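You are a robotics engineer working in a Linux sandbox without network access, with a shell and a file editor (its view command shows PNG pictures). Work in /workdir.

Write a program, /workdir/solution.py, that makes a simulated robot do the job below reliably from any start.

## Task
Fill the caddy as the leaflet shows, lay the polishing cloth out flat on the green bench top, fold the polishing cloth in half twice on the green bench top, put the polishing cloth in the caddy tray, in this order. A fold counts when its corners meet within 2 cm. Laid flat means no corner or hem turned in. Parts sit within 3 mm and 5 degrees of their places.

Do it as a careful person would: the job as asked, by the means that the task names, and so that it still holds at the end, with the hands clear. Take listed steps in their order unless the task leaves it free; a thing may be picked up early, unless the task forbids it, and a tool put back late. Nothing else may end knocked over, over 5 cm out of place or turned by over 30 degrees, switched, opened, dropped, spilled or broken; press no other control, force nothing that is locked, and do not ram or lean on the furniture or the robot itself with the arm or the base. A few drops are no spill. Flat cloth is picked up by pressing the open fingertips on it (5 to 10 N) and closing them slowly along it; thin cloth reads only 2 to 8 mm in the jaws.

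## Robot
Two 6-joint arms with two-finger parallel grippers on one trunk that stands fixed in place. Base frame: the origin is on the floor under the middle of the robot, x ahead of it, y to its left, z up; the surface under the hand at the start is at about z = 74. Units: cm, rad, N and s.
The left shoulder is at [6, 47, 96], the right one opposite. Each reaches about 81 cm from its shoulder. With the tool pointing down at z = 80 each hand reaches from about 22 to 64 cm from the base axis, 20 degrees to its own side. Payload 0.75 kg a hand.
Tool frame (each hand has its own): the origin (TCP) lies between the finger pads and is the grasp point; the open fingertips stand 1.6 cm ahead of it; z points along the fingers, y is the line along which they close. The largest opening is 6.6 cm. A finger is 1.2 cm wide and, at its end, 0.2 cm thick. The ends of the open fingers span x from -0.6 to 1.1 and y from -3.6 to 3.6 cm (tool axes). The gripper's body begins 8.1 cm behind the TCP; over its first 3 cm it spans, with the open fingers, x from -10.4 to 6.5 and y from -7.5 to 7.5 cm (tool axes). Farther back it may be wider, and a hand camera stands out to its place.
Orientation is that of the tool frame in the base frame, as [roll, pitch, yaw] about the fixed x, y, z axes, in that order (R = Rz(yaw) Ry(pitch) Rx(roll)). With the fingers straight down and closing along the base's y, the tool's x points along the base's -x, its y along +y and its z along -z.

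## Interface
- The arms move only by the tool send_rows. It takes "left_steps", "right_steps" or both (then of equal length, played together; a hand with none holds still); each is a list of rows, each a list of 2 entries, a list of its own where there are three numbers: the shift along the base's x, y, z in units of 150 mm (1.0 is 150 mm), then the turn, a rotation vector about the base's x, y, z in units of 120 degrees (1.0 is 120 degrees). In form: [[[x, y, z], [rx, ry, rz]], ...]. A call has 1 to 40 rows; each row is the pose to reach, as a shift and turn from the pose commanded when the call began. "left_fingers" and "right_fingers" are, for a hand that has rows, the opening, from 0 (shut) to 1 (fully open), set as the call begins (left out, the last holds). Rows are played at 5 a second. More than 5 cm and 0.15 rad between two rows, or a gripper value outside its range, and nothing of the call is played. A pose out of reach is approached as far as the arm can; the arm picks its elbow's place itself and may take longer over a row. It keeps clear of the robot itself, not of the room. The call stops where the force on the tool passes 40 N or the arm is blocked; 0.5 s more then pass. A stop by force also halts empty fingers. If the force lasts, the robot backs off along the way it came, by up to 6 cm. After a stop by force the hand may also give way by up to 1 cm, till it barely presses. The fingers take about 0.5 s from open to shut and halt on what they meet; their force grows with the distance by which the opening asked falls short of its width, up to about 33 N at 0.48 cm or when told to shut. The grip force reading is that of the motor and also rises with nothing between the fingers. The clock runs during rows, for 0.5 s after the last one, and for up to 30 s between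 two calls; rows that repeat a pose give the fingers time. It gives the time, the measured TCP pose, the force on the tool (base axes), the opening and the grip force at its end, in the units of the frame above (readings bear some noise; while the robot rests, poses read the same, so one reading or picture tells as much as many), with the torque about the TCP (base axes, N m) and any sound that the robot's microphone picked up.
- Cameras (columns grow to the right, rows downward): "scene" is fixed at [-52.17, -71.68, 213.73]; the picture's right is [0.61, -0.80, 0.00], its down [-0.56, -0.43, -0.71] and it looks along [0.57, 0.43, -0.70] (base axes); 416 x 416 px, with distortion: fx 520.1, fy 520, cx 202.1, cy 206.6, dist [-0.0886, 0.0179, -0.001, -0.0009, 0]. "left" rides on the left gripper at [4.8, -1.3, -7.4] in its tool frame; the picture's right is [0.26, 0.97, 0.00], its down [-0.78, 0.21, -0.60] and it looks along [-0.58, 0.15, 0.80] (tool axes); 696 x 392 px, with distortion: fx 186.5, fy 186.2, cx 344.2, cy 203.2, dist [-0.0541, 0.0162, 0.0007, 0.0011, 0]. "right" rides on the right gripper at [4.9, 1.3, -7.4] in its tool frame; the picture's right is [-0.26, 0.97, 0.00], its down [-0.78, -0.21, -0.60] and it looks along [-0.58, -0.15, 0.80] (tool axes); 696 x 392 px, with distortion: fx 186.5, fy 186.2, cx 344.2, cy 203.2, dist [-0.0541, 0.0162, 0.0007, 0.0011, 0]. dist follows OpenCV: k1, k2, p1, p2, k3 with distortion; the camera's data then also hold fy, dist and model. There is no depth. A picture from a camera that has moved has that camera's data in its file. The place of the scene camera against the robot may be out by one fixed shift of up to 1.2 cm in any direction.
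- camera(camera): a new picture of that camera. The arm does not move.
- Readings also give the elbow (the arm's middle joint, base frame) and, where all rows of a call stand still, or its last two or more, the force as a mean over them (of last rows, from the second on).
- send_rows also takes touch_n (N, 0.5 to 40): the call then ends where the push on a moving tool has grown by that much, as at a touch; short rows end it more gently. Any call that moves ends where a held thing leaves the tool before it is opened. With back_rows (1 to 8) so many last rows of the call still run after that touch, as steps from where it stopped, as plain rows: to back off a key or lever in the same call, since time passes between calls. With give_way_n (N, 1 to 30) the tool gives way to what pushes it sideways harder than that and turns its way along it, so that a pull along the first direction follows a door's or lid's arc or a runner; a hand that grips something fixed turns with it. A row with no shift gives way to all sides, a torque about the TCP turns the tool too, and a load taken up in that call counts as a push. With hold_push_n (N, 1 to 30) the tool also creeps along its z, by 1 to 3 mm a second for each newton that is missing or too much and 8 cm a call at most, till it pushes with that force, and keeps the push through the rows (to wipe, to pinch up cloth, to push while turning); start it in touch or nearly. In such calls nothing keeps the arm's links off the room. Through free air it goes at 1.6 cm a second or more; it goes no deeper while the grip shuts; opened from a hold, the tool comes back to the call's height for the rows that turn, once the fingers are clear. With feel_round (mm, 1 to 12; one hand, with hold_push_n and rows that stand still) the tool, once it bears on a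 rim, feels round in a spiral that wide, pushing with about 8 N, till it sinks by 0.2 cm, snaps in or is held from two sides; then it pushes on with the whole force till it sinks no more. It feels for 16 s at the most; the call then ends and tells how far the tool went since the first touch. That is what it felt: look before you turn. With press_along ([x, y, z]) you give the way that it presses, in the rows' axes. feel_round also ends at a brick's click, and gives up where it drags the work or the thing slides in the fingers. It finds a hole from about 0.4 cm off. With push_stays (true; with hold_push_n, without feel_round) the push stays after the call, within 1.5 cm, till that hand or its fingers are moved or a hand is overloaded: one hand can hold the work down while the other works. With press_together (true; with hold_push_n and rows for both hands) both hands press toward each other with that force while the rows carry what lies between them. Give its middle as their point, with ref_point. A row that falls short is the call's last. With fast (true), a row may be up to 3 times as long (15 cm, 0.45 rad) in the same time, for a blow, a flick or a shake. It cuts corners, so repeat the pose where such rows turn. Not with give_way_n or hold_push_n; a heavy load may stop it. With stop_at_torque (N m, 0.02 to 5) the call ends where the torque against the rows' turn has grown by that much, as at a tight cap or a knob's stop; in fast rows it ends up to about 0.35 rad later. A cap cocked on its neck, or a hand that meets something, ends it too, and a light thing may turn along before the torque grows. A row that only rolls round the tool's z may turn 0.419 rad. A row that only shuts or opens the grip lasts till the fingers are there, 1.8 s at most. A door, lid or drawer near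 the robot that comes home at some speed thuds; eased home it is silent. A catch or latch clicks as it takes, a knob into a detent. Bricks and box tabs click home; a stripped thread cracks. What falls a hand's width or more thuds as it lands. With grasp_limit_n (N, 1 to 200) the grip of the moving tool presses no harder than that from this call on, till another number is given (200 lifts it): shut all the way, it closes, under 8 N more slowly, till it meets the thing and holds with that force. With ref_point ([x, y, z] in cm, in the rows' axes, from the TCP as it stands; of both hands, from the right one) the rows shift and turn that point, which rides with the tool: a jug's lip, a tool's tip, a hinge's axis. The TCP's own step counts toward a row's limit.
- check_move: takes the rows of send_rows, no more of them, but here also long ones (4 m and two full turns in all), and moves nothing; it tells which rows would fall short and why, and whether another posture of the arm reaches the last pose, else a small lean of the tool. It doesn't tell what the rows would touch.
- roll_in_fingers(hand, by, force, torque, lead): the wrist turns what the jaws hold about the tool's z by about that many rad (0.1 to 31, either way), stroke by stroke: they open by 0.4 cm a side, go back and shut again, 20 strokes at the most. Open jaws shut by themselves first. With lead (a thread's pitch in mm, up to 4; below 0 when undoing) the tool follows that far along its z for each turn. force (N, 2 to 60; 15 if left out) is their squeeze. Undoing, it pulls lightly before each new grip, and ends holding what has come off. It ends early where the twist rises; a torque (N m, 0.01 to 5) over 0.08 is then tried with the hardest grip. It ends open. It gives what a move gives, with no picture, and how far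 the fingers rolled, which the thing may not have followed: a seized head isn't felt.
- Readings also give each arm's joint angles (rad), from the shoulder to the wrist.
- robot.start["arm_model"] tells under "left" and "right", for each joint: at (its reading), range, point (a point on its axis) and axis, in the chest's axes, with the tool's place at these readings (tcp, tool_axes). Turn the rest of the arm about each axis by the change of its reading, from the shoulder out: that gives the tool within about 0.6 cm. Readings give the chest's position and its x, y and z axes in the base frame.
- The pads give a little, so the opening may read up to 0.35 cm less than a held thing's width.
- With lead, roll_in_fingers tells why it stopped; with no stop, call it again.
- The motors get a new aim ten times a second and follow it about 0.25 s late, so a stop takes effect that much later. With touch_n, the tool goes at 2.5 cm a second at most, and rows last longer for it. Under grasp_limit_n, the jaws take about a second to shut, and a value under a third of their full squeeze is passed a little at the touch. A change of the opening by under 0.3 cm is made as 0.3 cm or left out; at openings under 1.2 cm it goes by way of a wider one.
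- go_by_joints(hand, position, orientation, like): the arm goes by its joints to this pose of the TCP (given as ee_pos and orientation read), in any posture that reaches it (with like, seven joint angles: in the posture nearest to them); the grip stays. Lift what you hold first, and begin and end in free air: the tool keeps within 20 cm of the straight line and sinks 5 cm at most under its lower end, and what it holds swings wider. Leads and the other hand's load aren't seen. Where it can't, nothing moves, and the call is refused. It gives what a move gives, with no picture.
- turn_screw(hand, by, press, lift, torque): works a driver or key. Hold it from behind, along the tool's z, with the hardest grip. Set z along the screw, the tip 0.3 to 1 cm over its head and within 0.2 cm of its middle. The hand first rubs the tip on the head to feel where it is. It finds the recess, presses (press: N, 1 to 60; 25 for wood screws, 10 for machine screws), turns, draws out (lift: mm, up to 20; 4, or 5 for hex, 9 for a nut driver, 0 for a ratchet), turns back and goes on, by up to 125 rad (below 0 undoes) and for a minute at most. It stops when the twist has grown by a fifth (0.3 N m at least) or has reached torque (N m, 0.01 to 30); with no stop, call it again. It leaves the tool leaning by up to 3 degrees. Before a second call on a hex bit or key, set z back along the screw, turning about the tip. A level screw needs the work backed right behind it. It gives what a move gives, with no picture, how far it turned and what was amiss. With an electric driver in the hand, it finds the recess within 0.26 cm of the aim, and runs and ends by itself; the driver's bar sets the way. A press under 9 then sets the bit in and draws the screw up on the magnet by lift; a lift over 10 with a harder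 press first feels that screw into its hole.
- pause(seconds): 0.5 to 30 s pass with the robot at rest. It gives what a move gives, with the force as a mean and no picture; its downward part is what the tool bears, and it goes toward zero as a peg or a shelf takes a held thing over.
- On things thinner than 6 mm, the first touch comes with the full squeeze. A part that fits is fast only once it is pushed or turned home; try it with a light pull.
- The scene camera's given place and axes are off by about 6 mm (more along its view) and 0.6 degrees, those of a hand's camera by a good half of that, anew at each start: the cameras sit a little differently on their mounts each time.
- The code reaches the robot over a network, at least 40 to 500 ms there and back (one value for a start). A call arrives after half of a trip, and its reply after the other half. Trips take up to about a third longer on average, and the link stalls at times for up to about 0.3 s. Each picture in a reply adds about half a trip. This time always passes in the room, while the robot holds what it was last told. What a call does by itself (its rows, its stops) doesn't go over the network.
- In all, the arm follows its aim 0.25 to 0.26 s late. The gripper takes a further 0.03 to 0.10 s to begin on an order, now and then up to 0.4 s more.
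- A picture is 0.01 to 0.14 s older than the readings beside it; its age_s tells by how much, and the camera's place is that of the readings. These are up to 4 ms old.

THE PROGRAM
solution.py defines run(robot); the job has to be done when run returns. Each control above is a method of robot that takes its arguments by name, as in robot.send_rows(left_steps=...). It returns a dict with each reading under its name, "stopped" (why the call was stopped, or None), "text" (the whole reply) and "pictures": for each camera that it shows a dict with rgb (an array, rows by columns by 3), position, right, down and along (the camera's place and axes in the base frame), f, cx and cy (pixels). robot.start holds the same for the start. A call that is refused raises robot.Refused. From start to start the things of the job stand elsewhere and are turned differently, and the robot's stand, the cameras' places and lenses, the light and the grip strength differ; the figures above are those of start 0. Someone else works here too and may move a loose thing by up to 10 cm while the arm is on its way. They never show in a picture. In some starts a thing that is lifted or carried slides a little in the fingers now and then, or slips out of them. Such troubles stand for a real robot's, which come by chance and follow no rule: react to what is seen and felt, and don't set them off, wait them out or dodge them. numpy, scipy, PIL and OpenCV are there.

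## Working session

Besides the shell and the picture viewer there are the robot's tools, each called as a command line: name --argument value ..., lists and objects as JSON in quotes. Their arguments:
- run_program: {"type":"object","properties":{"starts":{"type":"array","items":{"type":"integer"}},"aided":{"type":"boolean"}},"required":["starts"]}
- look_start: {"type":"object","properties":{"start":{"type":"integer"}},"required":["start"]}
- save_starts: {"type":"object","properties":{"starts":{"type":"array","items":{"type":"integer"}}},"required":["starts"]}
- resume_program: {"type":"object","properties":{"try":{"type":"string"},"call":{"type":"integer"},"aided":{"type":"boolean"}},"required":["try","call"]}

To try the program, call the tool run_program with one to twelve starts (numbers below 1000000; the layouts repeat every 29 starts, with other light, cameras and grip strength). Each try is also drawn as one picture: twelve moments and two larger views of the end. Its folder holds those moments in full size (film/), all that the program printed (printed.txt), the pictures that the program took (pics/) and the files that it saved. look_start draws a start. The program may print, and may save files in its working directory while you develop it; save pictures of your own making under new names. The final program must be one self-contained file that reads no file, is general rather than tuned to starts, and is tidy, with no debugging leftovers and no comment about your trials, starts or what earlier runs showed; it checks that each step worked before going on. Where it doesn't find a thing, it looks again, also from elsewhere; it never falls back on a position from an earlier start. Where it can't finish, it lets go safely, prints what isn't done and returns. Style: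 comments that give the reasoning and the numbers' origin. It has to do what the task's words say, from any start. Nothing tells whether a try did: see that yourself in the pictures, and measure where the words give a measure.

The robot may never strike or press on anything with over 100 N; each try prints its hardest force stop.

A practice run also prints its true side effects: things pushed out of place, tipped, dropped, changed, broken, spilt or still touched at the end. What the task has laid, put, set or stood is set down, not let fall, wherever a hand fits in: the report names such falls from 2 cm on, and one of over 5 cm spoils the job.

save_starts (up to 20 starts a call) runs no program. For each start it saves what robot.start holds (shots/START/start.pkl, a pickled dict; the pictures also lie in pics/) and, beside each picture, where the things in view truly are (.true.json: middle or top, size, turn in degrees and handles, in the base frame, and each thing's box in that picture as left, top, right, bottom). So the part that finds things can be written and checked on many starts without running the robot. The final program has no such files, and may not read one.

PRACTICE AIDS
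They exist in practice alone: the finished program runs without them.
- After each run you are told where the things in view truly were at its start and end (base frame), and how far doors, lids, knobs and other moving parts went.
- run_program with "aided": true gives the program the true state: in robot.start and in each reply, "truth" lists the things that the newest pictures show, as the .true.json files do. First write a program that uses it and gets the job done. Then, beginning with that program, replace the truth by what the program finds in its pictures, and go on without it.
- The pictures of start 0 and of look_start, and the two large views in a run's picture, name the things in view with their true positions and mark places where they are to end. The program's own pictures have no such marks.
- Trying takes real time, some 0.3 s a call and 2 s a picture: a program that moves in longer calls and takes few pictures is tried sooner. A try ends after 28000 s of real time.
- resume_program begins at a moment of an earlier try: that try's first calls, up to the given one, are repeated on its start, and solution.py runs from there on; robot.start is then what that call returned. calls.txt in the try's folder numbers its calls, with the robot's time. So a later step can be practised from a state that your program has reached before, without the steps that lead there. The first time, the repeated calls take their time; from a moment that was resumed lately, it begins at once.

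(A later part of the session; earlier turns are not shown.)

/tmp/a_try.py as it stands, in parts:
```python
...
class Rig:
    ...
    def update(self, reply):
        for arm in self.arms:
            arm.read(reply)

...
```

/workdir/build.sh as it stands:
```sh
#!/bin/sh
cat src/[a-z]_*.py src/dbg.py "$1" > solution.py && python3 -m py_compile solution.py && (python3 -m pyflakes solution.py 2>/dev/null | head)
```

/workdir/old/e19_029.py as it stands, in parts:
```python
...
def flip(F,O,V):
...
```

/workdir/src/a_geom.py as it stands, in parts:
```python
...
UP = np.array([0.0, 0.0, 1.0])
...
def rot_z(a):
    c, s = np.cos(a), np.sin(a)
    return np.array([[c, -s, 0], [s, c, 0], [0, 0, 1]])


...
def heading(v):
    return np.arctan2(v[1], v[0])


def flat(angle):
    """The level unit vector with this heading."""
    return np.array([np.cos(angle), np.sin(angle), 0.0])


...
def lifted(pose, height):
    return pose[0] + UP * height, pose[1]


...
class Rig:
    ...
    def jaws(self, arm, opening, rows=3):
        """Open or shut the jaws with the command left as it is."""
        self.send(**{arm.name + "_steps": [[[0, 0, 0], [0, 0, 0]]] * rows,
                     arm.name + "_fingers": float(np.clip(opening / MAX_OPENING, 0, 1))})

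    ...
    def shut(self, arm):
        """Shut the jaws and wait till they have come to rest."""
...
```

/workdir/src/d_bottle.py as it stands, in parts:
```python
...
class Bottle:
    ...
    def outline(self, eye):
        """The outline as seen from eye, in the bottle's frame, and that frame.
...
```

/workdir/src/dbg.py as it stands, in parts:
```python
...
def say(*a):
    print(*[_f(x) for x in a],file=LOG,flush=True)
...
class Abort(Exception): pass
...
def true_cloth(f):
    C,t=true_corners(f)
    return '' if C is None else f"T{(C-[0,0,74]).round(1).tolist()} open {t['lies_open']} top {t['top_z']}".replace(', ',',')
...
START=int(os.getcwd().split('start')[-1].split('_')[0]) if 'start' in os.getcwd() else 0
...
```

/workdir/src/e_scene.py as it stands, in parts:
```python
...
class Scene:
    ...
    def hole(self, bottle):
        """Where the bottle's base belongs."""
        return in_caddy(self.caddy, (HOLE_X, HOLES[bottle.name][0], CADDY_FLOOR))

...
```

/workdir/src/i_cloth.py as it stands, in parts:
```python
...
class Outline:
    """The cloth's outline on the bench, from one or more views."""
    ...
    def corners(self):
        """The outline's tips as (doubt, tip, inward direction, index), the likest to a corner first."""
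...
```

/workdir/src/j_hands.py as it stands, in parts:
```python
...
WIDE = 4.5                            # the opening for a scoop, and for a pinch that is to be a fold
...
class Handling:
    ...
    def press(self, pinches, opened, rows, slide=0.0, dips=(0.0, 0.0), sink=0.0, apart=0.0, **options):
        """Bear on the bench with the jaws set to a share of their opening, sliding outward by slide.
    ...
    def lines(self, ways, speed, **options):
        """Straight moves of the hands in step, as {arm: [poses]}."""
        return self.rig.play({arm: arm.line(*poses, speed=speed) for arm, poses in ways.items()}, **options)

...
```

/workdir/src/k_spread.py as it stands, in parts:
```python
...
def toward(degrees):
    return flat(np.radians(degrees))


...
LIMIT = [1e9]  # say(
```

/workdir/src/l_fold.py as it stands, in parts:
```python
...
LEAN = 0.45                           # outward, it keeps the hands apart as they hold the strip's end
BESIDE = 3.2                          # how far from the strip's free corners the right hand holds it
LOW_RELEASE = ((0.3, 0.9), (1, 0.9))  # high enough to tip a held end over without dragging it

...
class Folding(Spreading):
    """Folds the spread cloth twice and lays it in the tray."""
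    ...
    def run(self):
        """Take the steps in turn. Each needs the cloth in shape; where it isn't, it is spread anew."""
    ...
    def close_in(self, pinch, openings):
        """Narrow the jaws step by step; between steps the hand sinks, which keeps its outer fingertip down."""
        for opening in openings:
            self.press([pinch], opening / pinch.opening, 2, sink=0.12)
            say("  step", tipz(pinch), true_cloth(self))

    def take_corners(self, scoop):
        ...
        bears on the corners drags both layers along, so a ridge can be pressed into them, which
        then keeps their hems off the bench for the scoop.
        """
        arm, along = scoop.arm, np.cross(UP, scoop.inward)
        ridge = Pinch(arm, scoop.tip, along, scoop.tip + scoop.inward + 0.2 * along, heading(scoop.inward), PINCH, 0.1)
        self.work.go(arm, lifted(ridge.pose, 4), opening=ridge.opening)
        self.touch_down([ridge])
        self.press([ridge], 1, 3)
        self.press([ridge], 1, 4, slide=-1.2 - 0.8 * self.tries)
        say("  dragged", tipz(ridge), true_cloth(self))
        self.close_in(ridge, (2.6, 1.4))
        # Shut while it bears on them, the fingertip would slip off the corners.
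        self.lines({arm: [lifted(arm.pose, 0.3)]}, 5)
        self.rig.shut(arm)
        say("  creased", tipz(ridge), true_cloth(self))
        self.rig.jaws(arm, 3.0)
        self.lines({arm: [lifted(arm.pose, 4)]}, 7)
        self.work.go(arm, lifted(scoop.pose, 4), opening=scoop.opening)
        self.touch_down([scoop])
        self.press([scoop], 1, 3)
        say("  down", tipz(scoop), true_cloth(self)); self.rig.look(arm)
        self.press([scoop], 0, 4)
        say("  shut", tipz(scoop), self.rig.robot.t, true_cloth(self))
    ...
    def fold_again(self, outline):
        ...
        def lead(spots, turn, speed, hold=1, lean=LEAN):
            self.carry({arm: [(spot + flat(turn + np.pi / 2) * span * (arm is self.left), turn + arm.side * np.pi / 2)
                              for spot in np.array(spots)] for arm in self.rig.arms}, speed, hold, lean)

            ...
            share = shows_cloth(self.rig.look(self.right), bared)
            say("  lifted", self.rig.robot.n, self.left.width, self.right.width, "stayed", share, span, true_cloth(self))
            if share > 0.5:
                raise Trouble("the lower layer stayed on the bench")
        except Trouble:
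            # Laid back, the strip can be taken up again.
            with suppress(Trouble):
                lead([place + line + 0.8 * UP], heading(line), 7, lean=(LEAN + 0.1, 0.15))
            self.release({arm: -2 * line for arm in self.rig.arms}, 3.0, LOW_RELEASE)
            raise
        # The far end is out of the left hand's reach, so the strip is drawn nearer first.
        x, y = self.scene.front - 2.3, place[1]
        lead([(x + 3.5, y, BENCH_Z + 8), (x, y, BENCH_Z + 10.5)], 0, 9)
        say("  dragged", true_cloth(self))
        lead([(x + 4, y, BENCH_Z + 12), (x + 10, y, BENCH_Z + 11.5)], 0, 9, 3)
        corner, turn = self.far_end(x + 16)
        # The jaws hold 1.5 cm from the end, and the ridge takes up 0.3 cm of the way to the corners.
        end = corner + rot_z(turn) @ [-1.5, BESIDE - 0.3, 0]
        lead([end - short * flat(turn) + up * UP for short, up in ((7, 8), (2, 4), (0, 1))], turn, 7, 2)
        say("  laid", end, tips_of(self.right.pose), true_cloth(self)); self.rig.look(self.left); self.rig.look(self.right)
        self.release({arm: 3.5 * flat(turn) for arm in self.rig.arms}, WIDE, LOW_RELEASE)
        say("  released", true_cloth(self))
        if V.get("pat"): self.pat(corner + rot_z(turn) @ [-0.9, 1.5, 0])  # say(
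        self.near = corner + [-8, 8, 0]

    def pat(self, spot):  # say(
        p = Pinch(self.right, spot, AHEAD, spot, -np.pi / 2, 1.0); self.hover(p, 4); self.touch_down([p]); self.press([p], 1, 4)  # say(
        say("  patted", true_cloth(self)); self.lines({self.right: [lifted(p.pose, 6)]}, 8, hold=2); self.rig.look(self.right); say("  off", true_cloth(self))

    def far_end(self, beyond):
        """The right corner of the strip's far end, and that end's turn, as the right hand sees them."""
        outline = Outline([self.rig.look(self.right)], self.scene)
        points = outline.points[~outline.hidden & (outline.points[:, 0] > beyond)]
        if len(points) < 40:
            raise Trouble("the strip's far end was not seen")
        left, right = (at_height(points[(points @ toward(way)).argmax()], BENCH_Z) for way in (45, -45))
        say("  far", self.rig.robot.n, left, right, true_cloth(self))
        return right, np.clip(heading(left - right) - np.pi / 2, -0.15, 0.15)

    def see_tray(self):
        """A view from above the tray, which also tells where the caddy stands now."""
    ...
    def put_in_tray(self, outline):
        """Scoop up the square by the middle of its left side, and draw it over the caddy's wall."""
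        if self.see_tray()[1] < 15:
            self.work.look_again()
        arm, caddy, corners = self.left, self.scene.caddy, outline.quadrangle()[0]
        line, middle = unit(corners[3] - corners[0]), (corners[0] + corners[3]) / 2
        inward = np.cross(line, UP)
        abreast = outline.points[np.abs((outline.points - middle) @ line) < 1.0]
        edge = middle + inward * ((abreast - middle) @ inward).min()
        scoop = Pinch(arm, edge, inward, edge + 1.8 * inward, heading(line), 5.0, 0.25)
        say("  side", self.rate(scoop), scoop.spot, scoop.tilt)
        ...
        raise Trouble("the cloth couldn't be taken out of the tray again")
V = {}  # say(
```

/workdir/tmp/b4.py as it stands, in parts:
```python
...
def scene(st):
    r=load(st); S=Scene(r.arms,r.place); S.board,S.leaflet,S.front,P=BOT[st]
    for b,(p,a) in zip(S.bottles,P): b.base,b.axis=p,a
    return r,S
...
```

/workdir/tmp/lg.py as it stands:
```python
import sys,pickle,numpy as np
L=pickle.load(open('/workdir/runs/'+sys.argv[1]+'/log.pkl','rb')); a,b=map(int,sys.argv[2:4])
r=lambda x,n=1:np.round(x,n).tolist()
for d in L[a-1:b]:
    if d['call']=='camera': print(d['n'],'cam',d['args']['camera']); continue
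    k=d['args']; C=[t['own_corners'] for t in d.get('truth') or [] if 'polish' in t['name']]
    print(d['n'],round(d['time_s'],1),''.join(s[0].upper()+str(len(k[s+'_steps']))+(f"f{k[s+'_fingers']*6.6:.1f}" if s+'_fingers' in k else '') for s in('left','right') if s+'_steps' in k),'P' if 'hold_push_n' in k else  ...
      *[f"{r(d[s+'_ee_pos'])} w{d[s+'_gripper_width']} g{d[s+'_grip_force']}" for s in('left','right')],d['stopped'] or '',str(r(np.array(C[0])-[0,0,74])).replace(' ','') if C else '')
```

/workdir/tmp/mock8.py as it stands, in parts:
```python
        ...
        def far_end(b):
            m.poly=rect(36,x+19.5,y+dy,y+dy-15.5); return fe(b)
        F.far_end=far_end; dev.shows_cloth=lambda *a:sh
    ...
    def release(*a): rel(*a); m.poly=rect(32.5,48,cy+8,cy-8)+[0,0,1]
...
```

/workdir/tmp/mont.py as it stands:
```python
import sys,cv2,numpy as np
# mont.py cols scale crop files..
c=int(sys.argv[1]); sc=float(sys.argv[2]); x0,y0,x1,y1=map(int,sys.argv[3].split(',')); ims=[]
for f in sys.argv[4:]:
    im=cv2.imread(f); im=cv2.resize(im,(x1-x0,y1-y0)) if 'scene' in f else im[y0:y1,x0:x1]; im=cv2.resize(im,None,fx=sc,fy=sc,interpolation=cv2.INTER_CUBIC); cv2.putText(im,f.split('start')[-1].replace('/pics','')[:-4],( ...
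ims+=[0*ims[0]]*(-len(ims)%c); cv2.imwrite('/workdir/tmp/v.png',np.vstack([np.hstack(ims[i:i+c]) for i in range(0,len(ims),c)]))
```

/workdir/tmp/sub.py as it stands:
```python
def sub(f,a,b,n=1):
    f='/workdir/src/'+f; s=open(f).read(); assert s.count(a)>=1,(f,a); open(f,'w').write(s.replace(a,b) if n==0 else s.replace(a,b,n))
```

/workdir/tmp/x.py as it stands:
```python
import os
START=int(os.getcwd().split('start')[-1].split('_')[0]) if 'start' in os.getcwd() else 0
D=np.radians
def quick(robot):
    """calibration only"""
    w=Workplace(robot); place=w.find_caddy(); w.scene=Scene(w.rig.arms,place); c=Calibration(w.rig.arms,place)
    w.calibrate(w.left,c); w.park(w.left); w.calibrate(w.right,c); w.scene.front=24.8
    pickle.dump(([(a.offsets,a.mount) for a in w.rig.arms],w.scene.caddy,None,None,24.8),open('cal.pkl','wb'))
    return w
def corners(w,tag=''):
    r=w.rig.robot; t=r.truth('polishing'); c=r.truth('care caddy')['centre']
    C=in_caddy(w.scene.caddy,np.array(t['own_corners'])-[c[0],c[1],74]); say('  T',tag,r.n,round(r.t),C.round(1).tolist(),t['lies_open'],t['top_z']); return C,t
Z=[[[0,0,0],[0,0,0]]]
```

resume_program --try "034_start482" --call 149 --aided true

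```text
start 482: the program ran to its end; ended at 513 s after 86 calls; force stops 0; side effects: none; picture: runs/045_start482/film.png
truly, at the start (base frame, cm): lemon oil bottle middle [50.4, 42.7, 79.9], turned 168.0 degrees; paste wax jar middle [51.6, 35.4, 78.2], turned -148.0 degrees; nut lubricant stick middle [36.6, 48.6, 75.0], turned -3.0 degrees; lacquer gloss bottle middle [57.1, 50.9, 75.6], turned 176.0 degrees; string cleaner bottle middle [66.1, 36.6, 76.6], turned 118.0 degrees; polishing cloth middle [43.0, -33.9, 76.1], its own corners [[38.2, -29.5, 74.1], [34.2, -37.4, 74.4], [49.4, -34.6, 74.1], [48.4, -23.7, 74.1]], 21% lying open; green bench top top [64.8, -1.5, 74.0], turned 90.0 degrees; caddy tray top [40.3, 19.0, 74.6], turned -90.0 degrees; care caddy middle [44.3, 19.0, 75.6], turned -90.0 degrees; brown work board middle [45.9, 38.4, 74.6], turned -94.0 degrees; caddy leaflet middle [78.0, 25.5, 87.3], turned -92.0 degrees
truly, at the end (base frame, cm): lemon oil bottle middle [50.4, 42.7, 79.9], turned 168.0 degrees; paste wax jar middle [51.6, 35.4, 78.2], turned -148.0 degrees; nut lubricant stick middle [36.6, 48.6, 75.0], turned -3.0 degrees; lacquer gloss bottle middle [57.1, 50.9, 75.6], turned 176.0 degrees; string cleaner bottle middle [66.1, 36.6, 76.6], turned 118.0 degrees; polishing cloth middle [39.0, 20.9, 75.2], its own corners [[45.4, 12.6, 74.7], [45.5, 14.2, 76.1], [47.7, 13.6, 75.2], [45.3, 12.5, 74.8]], 27% lying open; green bench top top [64.8, -1.5, 74.0], turned 90.0 degrees; caddy tray top [40.3, 19.0, 74.6], turned -90.0 degrees; folded red t-shirt middle [46.2, -64.4, 76.9], turned -89.0 degrees; folded red t-shirt middle [47.9, -63.9, 74.9], turned -91.0 degrees; brown work board middle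 [45.9, 38.4, 74.6], turned -94.0 degrees; care caddy middle [44.3, 19.0, 75.6], turned -90.0 degrees
```

```bash
cd /workdir; grep -v "  step" runs/045*/log.txt | cut -c1-210; ls runs/045*/pics/*.png | xargs -n1 basename | tr '\n' ' '
```

```text
LOOK fold1 7 360.3 2 0.52 [32.13, 16.08, 31.77, 15.54] 0.76 T[[61.3,-17.0,0.2],[29.8,-17.4,0.1],[29.8,-17.7,0.3],[61.1,-18.1,0.1]] open 0.51 top 75.6
True
  end right 9 [0.4, -0.4] 0.9800000190734863 [30.63, -14.86, 74.2] 8.59
  dragged [-0.99, 0.43, 3.74, 8.8] T[[61.3,-17.0,0.2],[30.0,-16.5,0.0],[29.8,-16.8,0.1],[61.1,-18.1,0.1]] open 0.51 top 75.6
  creased [0.97, 0.53, 0.63, -0.1] T[[61.2,-17.0,0.2],[29.9,-15.1,0.1],[29.7,-15.3,0.2],[60.9,-18.3,0.3]] open 0.49 top 76.0
  down [-1.06, 0.16, 4.55, 7.7] T[[61.2,-17.0,0.2],[29.8,-16.3,0.1],[29.3,-17.2,0.6],[60.9,-18.3,0.3]] open 0.51 top 75.8
  shut [1.36, 0.75, 0.26, 8.1] 405.8 T[[61.2,-17.0,0.2],[30.4,-16.7,1.1],[30.3,-17.1,2.3],[60.9,-18.3,0.3]] open 0.51 top 76.3
  up 0.26 T[[60.3,-16.9,0.2],[29.4,-18.6,2.6],[29.6,-19.0,3.7],[60.0,-18.2,0.3]] open 0.49 top 77.7
  end left 34 [-1.4, -2.2] 0.8999999761581421 [30.8, -2.79, 74.2] 25.78
  lifted 45 0.26 0.26 stayed 0.0 11.82 T[[60.0,-17.0,0.2],[30.8,-18.5,6.1],[31.3,-19.2,7.1],[59.8,-18.3,0.3]] open 0.45 top 81.2
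  dragged T[[49.1,-18.2,0.2],[22.1,-18.6,11.0],[22.7,-19.3,11.9],[48.6,-19.4,0.3]] open 0.43 top 86.2
  far 48 [50.27, -4.41, 74.0] [49.13, -19.31, 74.0] T[[49.1,-18.2,0.2],[31.6,-18.8,11.1],[32.2,-19.4,12.1],[48.6,-19.5,0.3]] open 0.32 top 86.2
  laid [47.85, -16.31, 74.0] [47.7, -15.78, 75.26] T[[50.3,-17.8,0.2],[46.9,-17.3,2.3],[46.8,-18.2,2.6],[49.9,-19.1,0.4]] open 0.24 top 76.7
  released T[[52.7,-18.2,0.3],[52.2,-18.3,2.0],[54.0,-17.9,2.0],[52.5,-19.3,0.6]] open 0.27 top 76.2
  patted T[[52.7,-18.2,0.2],[51.9,-18.4,2.0],[54.4,-18.0,0.5],[52.7,-19.4,0.1]] open 0.28 top 76.2
  off T[[52.7,-18.2,0.2],[52.2,-18.4,1.9],[54.3,-18.0,0.7],[52.5,-19.3,0.2]] open 0.28 top 76.2
LOOK fold2 65 469.3 1 0.27 [15.72, 16.15, 16.42, 16.55] 1.08 T[[52.7,-18.2,0.2],[52.2,-18.4,1.9],[54.3,-18.0,0.7],[52.5,-19.3,0.2]] open 0.28 top 76.2
True
  count 61
  caddy 68 61 [0.02, 0.0] 0.0
  side 0.86 [43.32, -6.17, 74.2] 0.42
  shut [2.86, 0.42, 0.93, 10.0] T[[52.7,-18.2,0.3],[51.9,-18.4,1.8],[54.3,-18.2,0.7],[52.5,-19.4,0.2]] open 0.26 top 76.7
  up 0.37 T[[52.7,-18.3,0.3],[51.8,-17.6,1.6],[54.3,-18.1,0.7],[52.5,-19.5,0.2]] open 0.25 top 78.2
  drawn [40.14, 26.21, 76.22] T[[45.4,13.3,0.7],[45.4,15.0,2.0],[47.7,14.4,1.2],[45.3,13.2,0.8]] open 0.23 top 79.4
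  in tray T[[45.4,13.3,0.7],[45.4,14.9,2.1],[47.7,14.3,1.2],[45.3,13.2,0.8]] open 0.27 top 77.4
  count 63
  caddy 85 63 [0.03, 0.04] 0.0
TRAY 85 509.7 0.27 [15.59, 15.7, 16.9, 17.29] 1.23 [[-12.67, 9.79], [-13.52, -5.89], [3.35, -6.91], [2.91, 10.37]] T[[45.4,13.3,0.7],[45.4,14.9,2.1],[47.7,14.3,1.2],[45.3,13.2,0.8]] open 0.27 top 77.4
185_right.png 186_left.png 187_right.png 190_right.png 192_right.png 194_right.png 216_right.png 219_right.png 221_left.png 233_right.png 236_right.png 238_left.png 240_right.png 245_right.png 251_right.png 255_right.png 258_left.png 260_left.png 268_left.png 271_left.png 276_left.png 
```

```bash
cd /workdir; python3 tmp/mont.py 3 0.9 0,0,696,392 runs/045*/pics/{219_right,233_right,236_right,238_left,240_right,245_right,251_right,255_right,276_left}.png; python3 tmp/lg.py 045_start482 46 56 2>&1 | cut -c1-220
```

```text
46 431.8 L11R11  [22.2, -4.9, 86.6] w0.26 g20.0 [22.4, -17.8, 86.0] w0.26 g20.4  [[48.7,-18.9,0.2],[21.7,-19.0,11.0],[22.3,-19.7,11.9],[48.2,-20.1,0.3]]
47 435.2 L13R13  [31.6, -5.3, 86.8] w0.26 g20.3 [31.8, -18.0, 86.1] w0.26 g19.9  [[48.7,-18.9,0.2],[31.2,-19.3,11.1],[31.8,-19.9,12.1],[48.2,-20.2,0.3]]
48 cam right
49 440.4 L21R21  [48.2, -4.6, 76.6] w0.26 g19.8 [47.2, -17.1, 76.3] w0.26 g20.2  [[49.9,-18.6,0.2],[46.6,-18.0,2.3],[46.4,-18.9,2.6],[49.5,-19.9,0.4]]
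50 cam left
51 cam right
52 443.1 L3f4.5  [48.8, -4.6, 77.1] w4.4 g0.0 [47.2, -17.1, 76.3] w0.26 g19.9  [[50.0,-18.6,0.2],[46.7,-18.0,2.3],[46.5,-18.9,2.6],[49.6,-19.9,0.4]]
53 445.4 R3f4.5  [48.8, -4.6, 77.1] w4.44 g0.0 [47.5, -17.1, 76.5] w4.4 g0.1  [[49.8,-18.6,0.4],[48.0,-18.1,2.3],[49.1,-18.3,3.8],[49.5,-19.7,0.5]]
54 447.7 L8R8  [51.6, -4.0, 84.1] w4.48 g0.1 [51.1, -19.1, 81.8] w4.48 g0.1  [[52.3,-19.0,0.3],[51.8,-19.1,2.0],[53.6,-18.7,2.0],[52.1,-20.1,0.6]]
55 450.0 R8f1.0  [51.6, -4.0, 84.2] w4.48 g0.0 [48.3, -18.7, 79.9] w0.93 g0.1  [[52.3,-19.0,0.3],[51.8,-19.1,2.0],[53.6,-18.7,2.0],[52.1,-20.1,0.6]]
56 cam right
```

View /workdir/tmp/v.png

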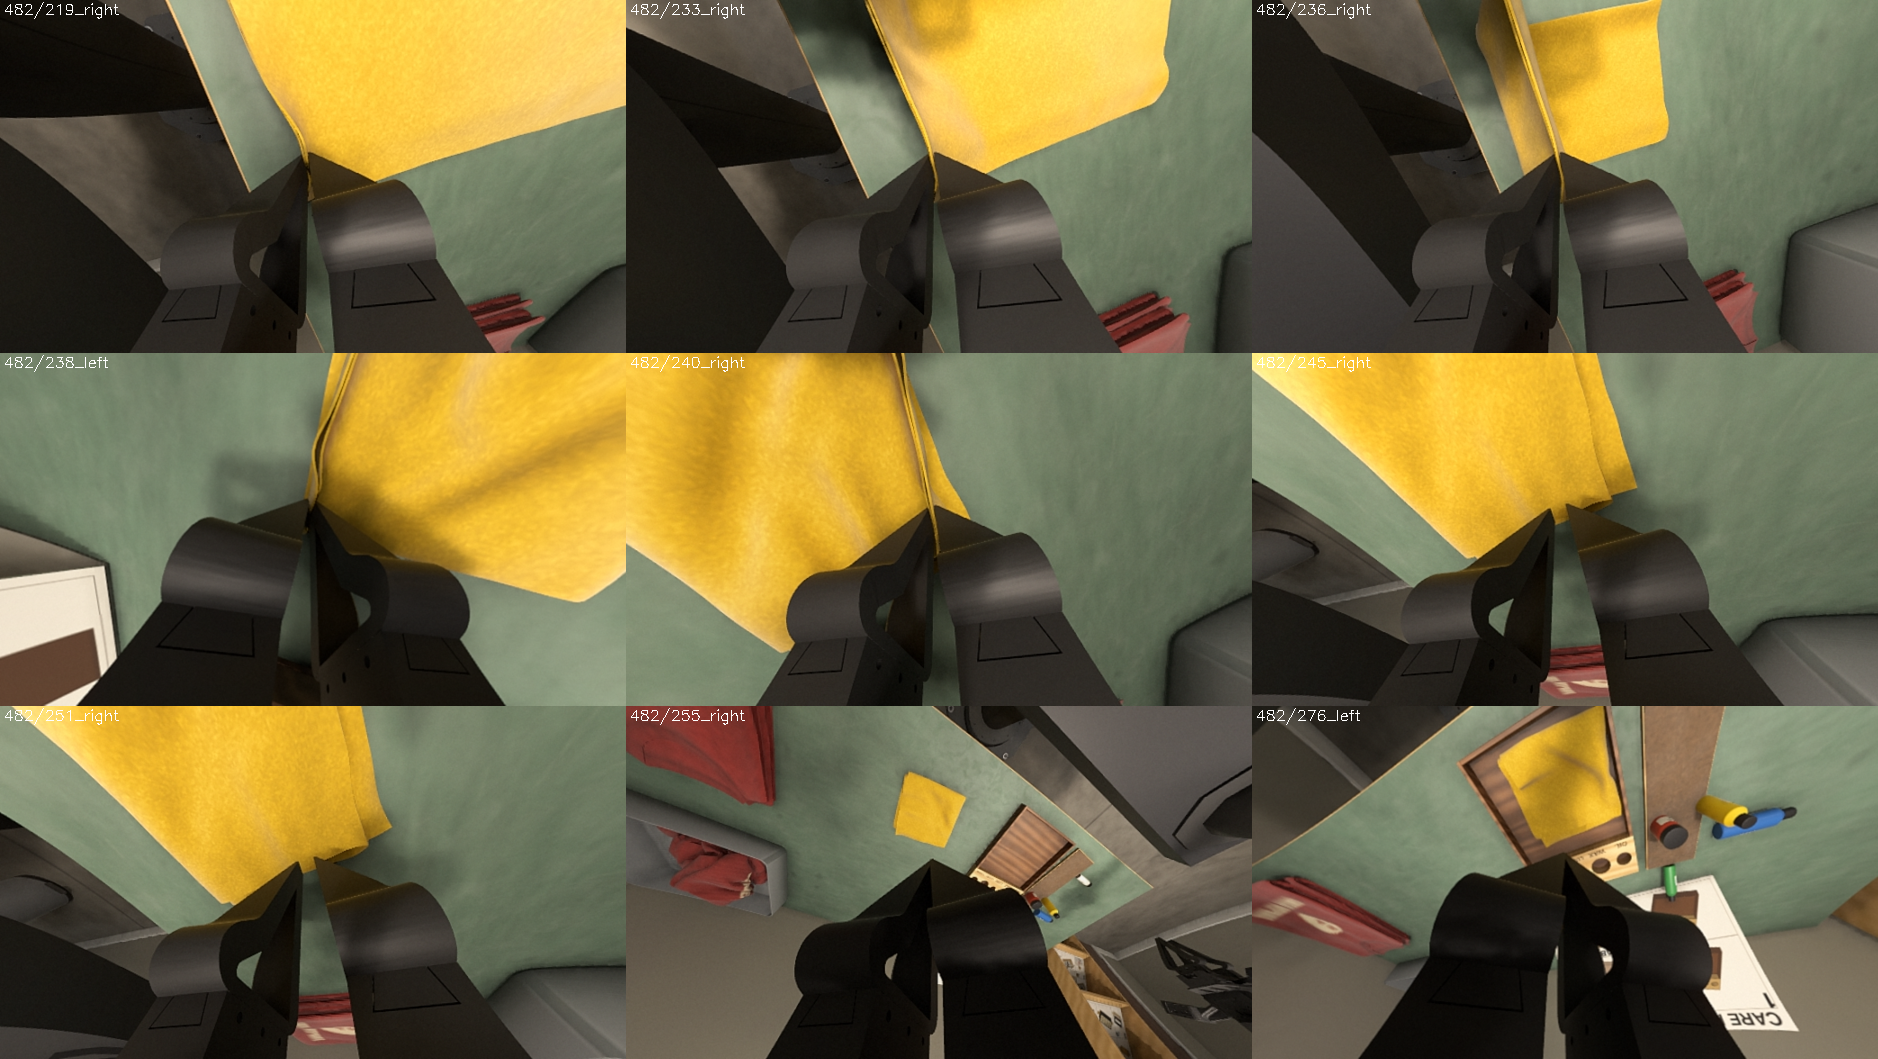

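```bash
cd /workdir
cd tmp; python3 - <<'E'
from sub import sub
sub('l_fold.py','''        self.press([ridge], 1, 4, slide=-1.2 - 0.8 * self.tries)
''','''        self.press([ridge], 1, 4, slide=-V["drag"] - 0.8 * self.tries)
''')
sub('l_fold.py','''        self.close_in(ridge, (2.6, 1.4))
        # Shut while it bears on them, the fingertip would slip off the corners.
        self.lines({arm: [lifted(arm.pose, 0.3)]}, 5)
        self.rig.shut(arm)
''','''        self.close_in(ridge, (2.6, V["to"]))
        # Shut while it bears on them, the fingertip would slip off the corners.
        self.lines({arm: [lifted(arm.pose, 0.3)]}, 5)
        if self.tries or V["squeeze"]:
            self.rig.jaws(arm, 0 if self.tries else V["squeeze"])
''')
sub('l_fold.py','''        # The jaws hold 1.5 cm from the end, and the ridge takes up 0.3 cm of the way to the corners.
        end = corner + rot_z(turn) @ [-1.5, BESIDE - 0.3, 0]
        lead([end - short * flat(turn) + up * UP for short, up in ((7, 8), (2, 4), (0, 1))], turn, 7, 2)
''','''        # Let go, the end reaches 2 cm beyond the jaws; the ridge takes up 0.3 cm of the way to the corners.
        end, upright = corner + rot_z(turn) @ [-2.0, BESIDE - 0.3, 0], (LEAN, V["lean"])
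        lead([end - 7 * flat(turn) + 8 * UP, end - 2.5 * flat(turn) + 4 * UP], turn, 7, 2, upright)
        # The rolling fold has pushed the lower half along a little.
        point, turn = self.far_end(x + 16)
        end += flat(turn) * np.clip((point - corner) @ flat(turn), -1, 2)
        lead([end - 0.7 * flat(turn) + 2 * UP, end + 0.7 * UP], turn, 6, 2, upright)
''')
sub('l_fold.py','''        self.release({arm: 3.5 * flat(turn) for arm in self.rig.arms}, WIDE, LOW_RELEASE)
        say("  released", true_cloth(self))
        if V.get("pat"): self.pat(corner + rot_z(turn) @ [-0.9, 1.5, 0])  # say(
''','''        self.release({arm: 3.5 * flat(turn) for arm in self.rig.arms}, WIDE, STEEP)
        say("  released", true_cloth(self))
''')
sub('l_fold.py','3.0, LOW_RELEASE)','3.0, STEEP)')
sub('l_fold.py','LOW_RELEASE = ((0.3, 0.9), (1, 0.9))  # high enough to tip a held end over without dragging it','STEEP = ((0.15, 1.0), (1, 3.0))       # a release that tips a standing end over without dragging it')
sub('l_fold.py','''        if self.see_tray()[1] < 15:''','''        if V.get("pat") and not self.tries: self.pat(outline.points[(outline.points @ toward(-45)).argmax()] + [-1.2, 1.2, 0])  # say(
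        if self.see_tray()[1] < 15:''')
sub('l_fold.py','heading(left - right) - np.pi / 2, -0.15, 0.15)','heading(left - right) - np.pi / 2, -0.1, 0.15)')
sub('l_fold.py','V = {}  # say(','V = dict(drag=1.2, to=1.2, squeeze=0, lean=-0.15)  # say(')
E
python3 mock8.py 14 19 29 -f 2>&1 | cut -c1-170 | head -70
cat > e20.py <<'E'
def seat(w):
    for b in w.scene.bottles: b.base,b.axis,b.seated=w.scene.hole(b),UP,True
def main(robot):
    w=quick(robot); seat(w); F=Folding(w); LIMIT[0]=560
    V.update(pat=1,**[dict(),dict(squeeze=.6),dict(drag=2.2,to=1.6)][START%3]); say('V',V)
    look=F.look
    def limited(tag):
        O=look(tag)
        if robot.t>760 and tag!='fold_again': raise Abort('late')
        return O
    F.look=limited
    try: F.run(); say('END',robot.n,robot.t,true_cloth(F))
    except (Abort,Trouble) as t: say('ABORT',t)
E
```

```text
===== 14
-- fold2 4
True
  MOCK gap left 0.9 [31.13 -3.25 75.77]
  MOCK gap left 0.9 [31.13 -3.25 75.77]
  MOCK straight right 1.3 [ 30.89 -16.21  79.85] [ 0.89  0.3   2.26 -0.    0.13  2.42]
  MOCK gap left 0.8 [30.86 -2.65 76.16]
  MOCK gap left 0.8 [30.86 -2.65 76.16]
TROUBLE the lower layer stayed on the bench
-- fold2 88
True
  MOCK straight right 1.3 [ 29.5  -15.66  79.84] [ 0.93  0.29  2.28 -0.    0.13  2.46]
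  MOCK hands 1.1 [ 43.6  -14.14  79.58]
TROUBLE the strip's far end was not seen
  MOCK hands 1.1 [43.05 -1.11 79.44]
  MOCK hands 1.2 [43.12 -1.2  80.49]
-- tray 174
-- tray 230
-- clear 287
-- clear 333
-- end 366
===== 19
-- fold2 4
True
  MOCK gap left 0.9 [31.31 -3.09 75.77]
  MOCK gap left 0.9 [31.31 -3.09 75.77]
  MOCK straight right 1.3 [ 30.89 -16.36  79.85] [ 0.89  0.29  2.27 -0.    0.13  2.42]
  MOCK gap left 0.8 [30.83 -2.49 76.16]
  MOCK gap left 0.8 [30.83 -2.49 76.16]
TROUBLE the lower layer stayed on the bench
-- fold2 83
True
  MOCK straight right 1.3 [ 29.5  -15.66  79.84] [ 0.93  0.29  2.28 -0.    0.13  2.46]
  MOCK hands 1.1 [ 43.6  -14.14  79.58]
TROUBLE the strip's far end was not seen
  MOCK hands 1.1 [43.05 -1.12 79.44]
  MOCK hands 1.2 [43.12 -1.21 80.49]
-- tray 169
-- tray 226
-- clear 282
-- clear 328
-- end 360
===== 29
-- fold2 4
True
  MOCK straight right 1.3 [ 30.89 -16.32  79.85] [ 0.89  0.29  2.27 -0.    0.13  2.41]
TROUBLE the lower layer stayed on the bench
-- fold2 86
True
  MOCK straight right 1.3 [ 29.5  -15.66  79.84] [ 0.93  0.29  2.28 -0.    0.13  2.46]
  MOCK hands 1.1 [ 42.36 -14.1   80.72]
TROUBLE the strip's far end was not seen
  MOCK hands 1.1 [43.05 -1.08 79.44]
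  MOCK hands 1.2 [43.12 -1.17 80.49]
-- tray 183
-- tray 240
-- clear 297
-- clear 342
-- end 373
```

```bash
cd /workdir/tmp; python3 - <<'E'
from sub import sub
sub('l_fold.py','''        point, turn = self.far_end(x + 16)
        end += flat(turn) * np.clip((point - corner) @ flat(turn), -1, 2)
''','''        outline = Outline([self.rig.look(self.right)], self.scene)
        points = (outline.points[~outline.hidden] - corner) @ rot_z(turn)
        pushed = points[(np.abs(points[:, 1] - BESIDE - 3) < 2) & (np.abs(points[:, 0] - 0.5) < 2), 0]
        say("  pushed", self.rig.robot.n, len(pushed), np.median(pushed) if len(pushed) else 0, true_cloth(self))
        end += flat(turn) * (np.median(pushed) if len(pushed) > 5 else 0.5)
''')
sub('l_fold.py','lean=-0.15)','lean=-0.05)')
E
sed -i 's/x+19.5,y+dy/x+20.5,y+dy/' mock8.py; python3 mock8.py 19 -v 2>&1 | cut -c1-150 | grep -E "MOCK|TROU|pushed|laid|far|--" | cut -d T -f1-2 | head -40
```

```text
-- fold1 4
  laid T[[28.5,3.0,0.1],[28.5,-28.5,0.1],[60.0,-28.5,0.1],[60.0,3.0,0.1]] open 1 top 74
-- fold2 51
  MOCK hands 1.5 [37.9   4.62 86.67]
  MOCK gap left 0.9 [31.31 -3.23 75.77]
  MOCK gap left 0.9 [31.31 -3.23 75.77]
  MOCK straight right 1.3 [ 30.89 -16.13  79.85] [ 0.89  0.3   2.26 -0.    0.13  2.42]
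  MOCK gap left 0.8 [30.83 -2.64 76.16]
  MOCK gap left 0.8 [30.83 -2.64 76.16]
TROUBLE the lower layer stayed on the bench
-- fold2 136
  MOCK straight right 1.3 [ 29.5  -15.66  79.84] [ 0.93  0.29  2.28 -0.    0.13  2.46]
  far 110 [49.08, -1.97, 74.0] [49.13, -17.18, 74.0] T[[28.6,-1.8,0.1],[28.6,-17.1,0.1],[60.1,-17.1,0.1],[60.1,-1.8,0.1]] open 1 top 74
  MOCK hands 1.8 [ 43.48 -14.21  80.7 ]
  pushed 112 16 -0.11 T[[36.0,-1.8,0.1],[36.0,-17.3,0.1],[49.1,-17.3,0.1],[49.1,-1.8,0.1]] open 1 top 74
  MOCK hands 1.8 [ 47.07 -14.24  76.3 ]
  laid [47.01, -14.29, 74.0] [47.01, -14.29, 74.7] T[[36.0,-1.8,0.1],[36.0,-17.3,0.1],[49.1,-17.3,0.1],[49.1,-1.8,0.1]] open 1 top 74
  MOCK hands 1.8 [46.52 -1.1  76.14]
  MOCK hands 1.8 [ 47.07 -14.24  76.3 ]
  MOCK hands 1.7 [ 49.97 -14.18  78.85]
-- fold2 215
  MOCK hands 1.9 [50.05 -1.12 85.04]
  MOCK gap left 0.9 [31.31 -4.24 75.77]
  MOCK gap left 0.9 [31.31 -4.24 75.77]
  MOCK straight right 1.2 [ 30.89 -17.27  79.85] [ 0.87  0.28  2.3  -0.    0.12  2.4 ]
  far 157 [50.38, -3.67, 74.0] [50.57, -18.84, 74.0] T[[30.0,-3.5,0.1],[30.0,-18.8,0.1],[61.5,-18.8,0.1],[61.5,-3.5,0.1]] open 1 top 74
  MOCK hands 1.6 [ 45.89 -15.94  79.78]
  pushed 159 16 -0.09 T[[36.0,-3.5,0.1],[36.0,-19.0,0.1],[50.5,-19.0,0.1],[50.5,-3.5,0.1]] open 1 top 74
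  MOCK hands 1.5 [ 48.22 -15.92  76.8 ]
  laid [48.44, -15.96, 74.0] [48.44, -15.96, 74.7] T[[36.0,-3.5,0.1],[36.0,-19.0,0.1],[50.5,-19.0,0.1],[50.5,-3.5,0.1]] open 1 top 74
  MOCK hands 1.5 [47.84 -3.07 76.14]
  MOCK hands 1.5 [ 48.51 -15.92  76.3 ]
  MOCK hands 1.4 [ 50.09 -15.84  77.96]
-- tray 298
-- tray 360
-- clear 417
-- clear 462
-- end 495
```

```bash
cd /workdir; cat tmp/x.py tmp/e20.py > tmp/e.py; ./build.sh tmp/e.py
```

```text
(no output)
```

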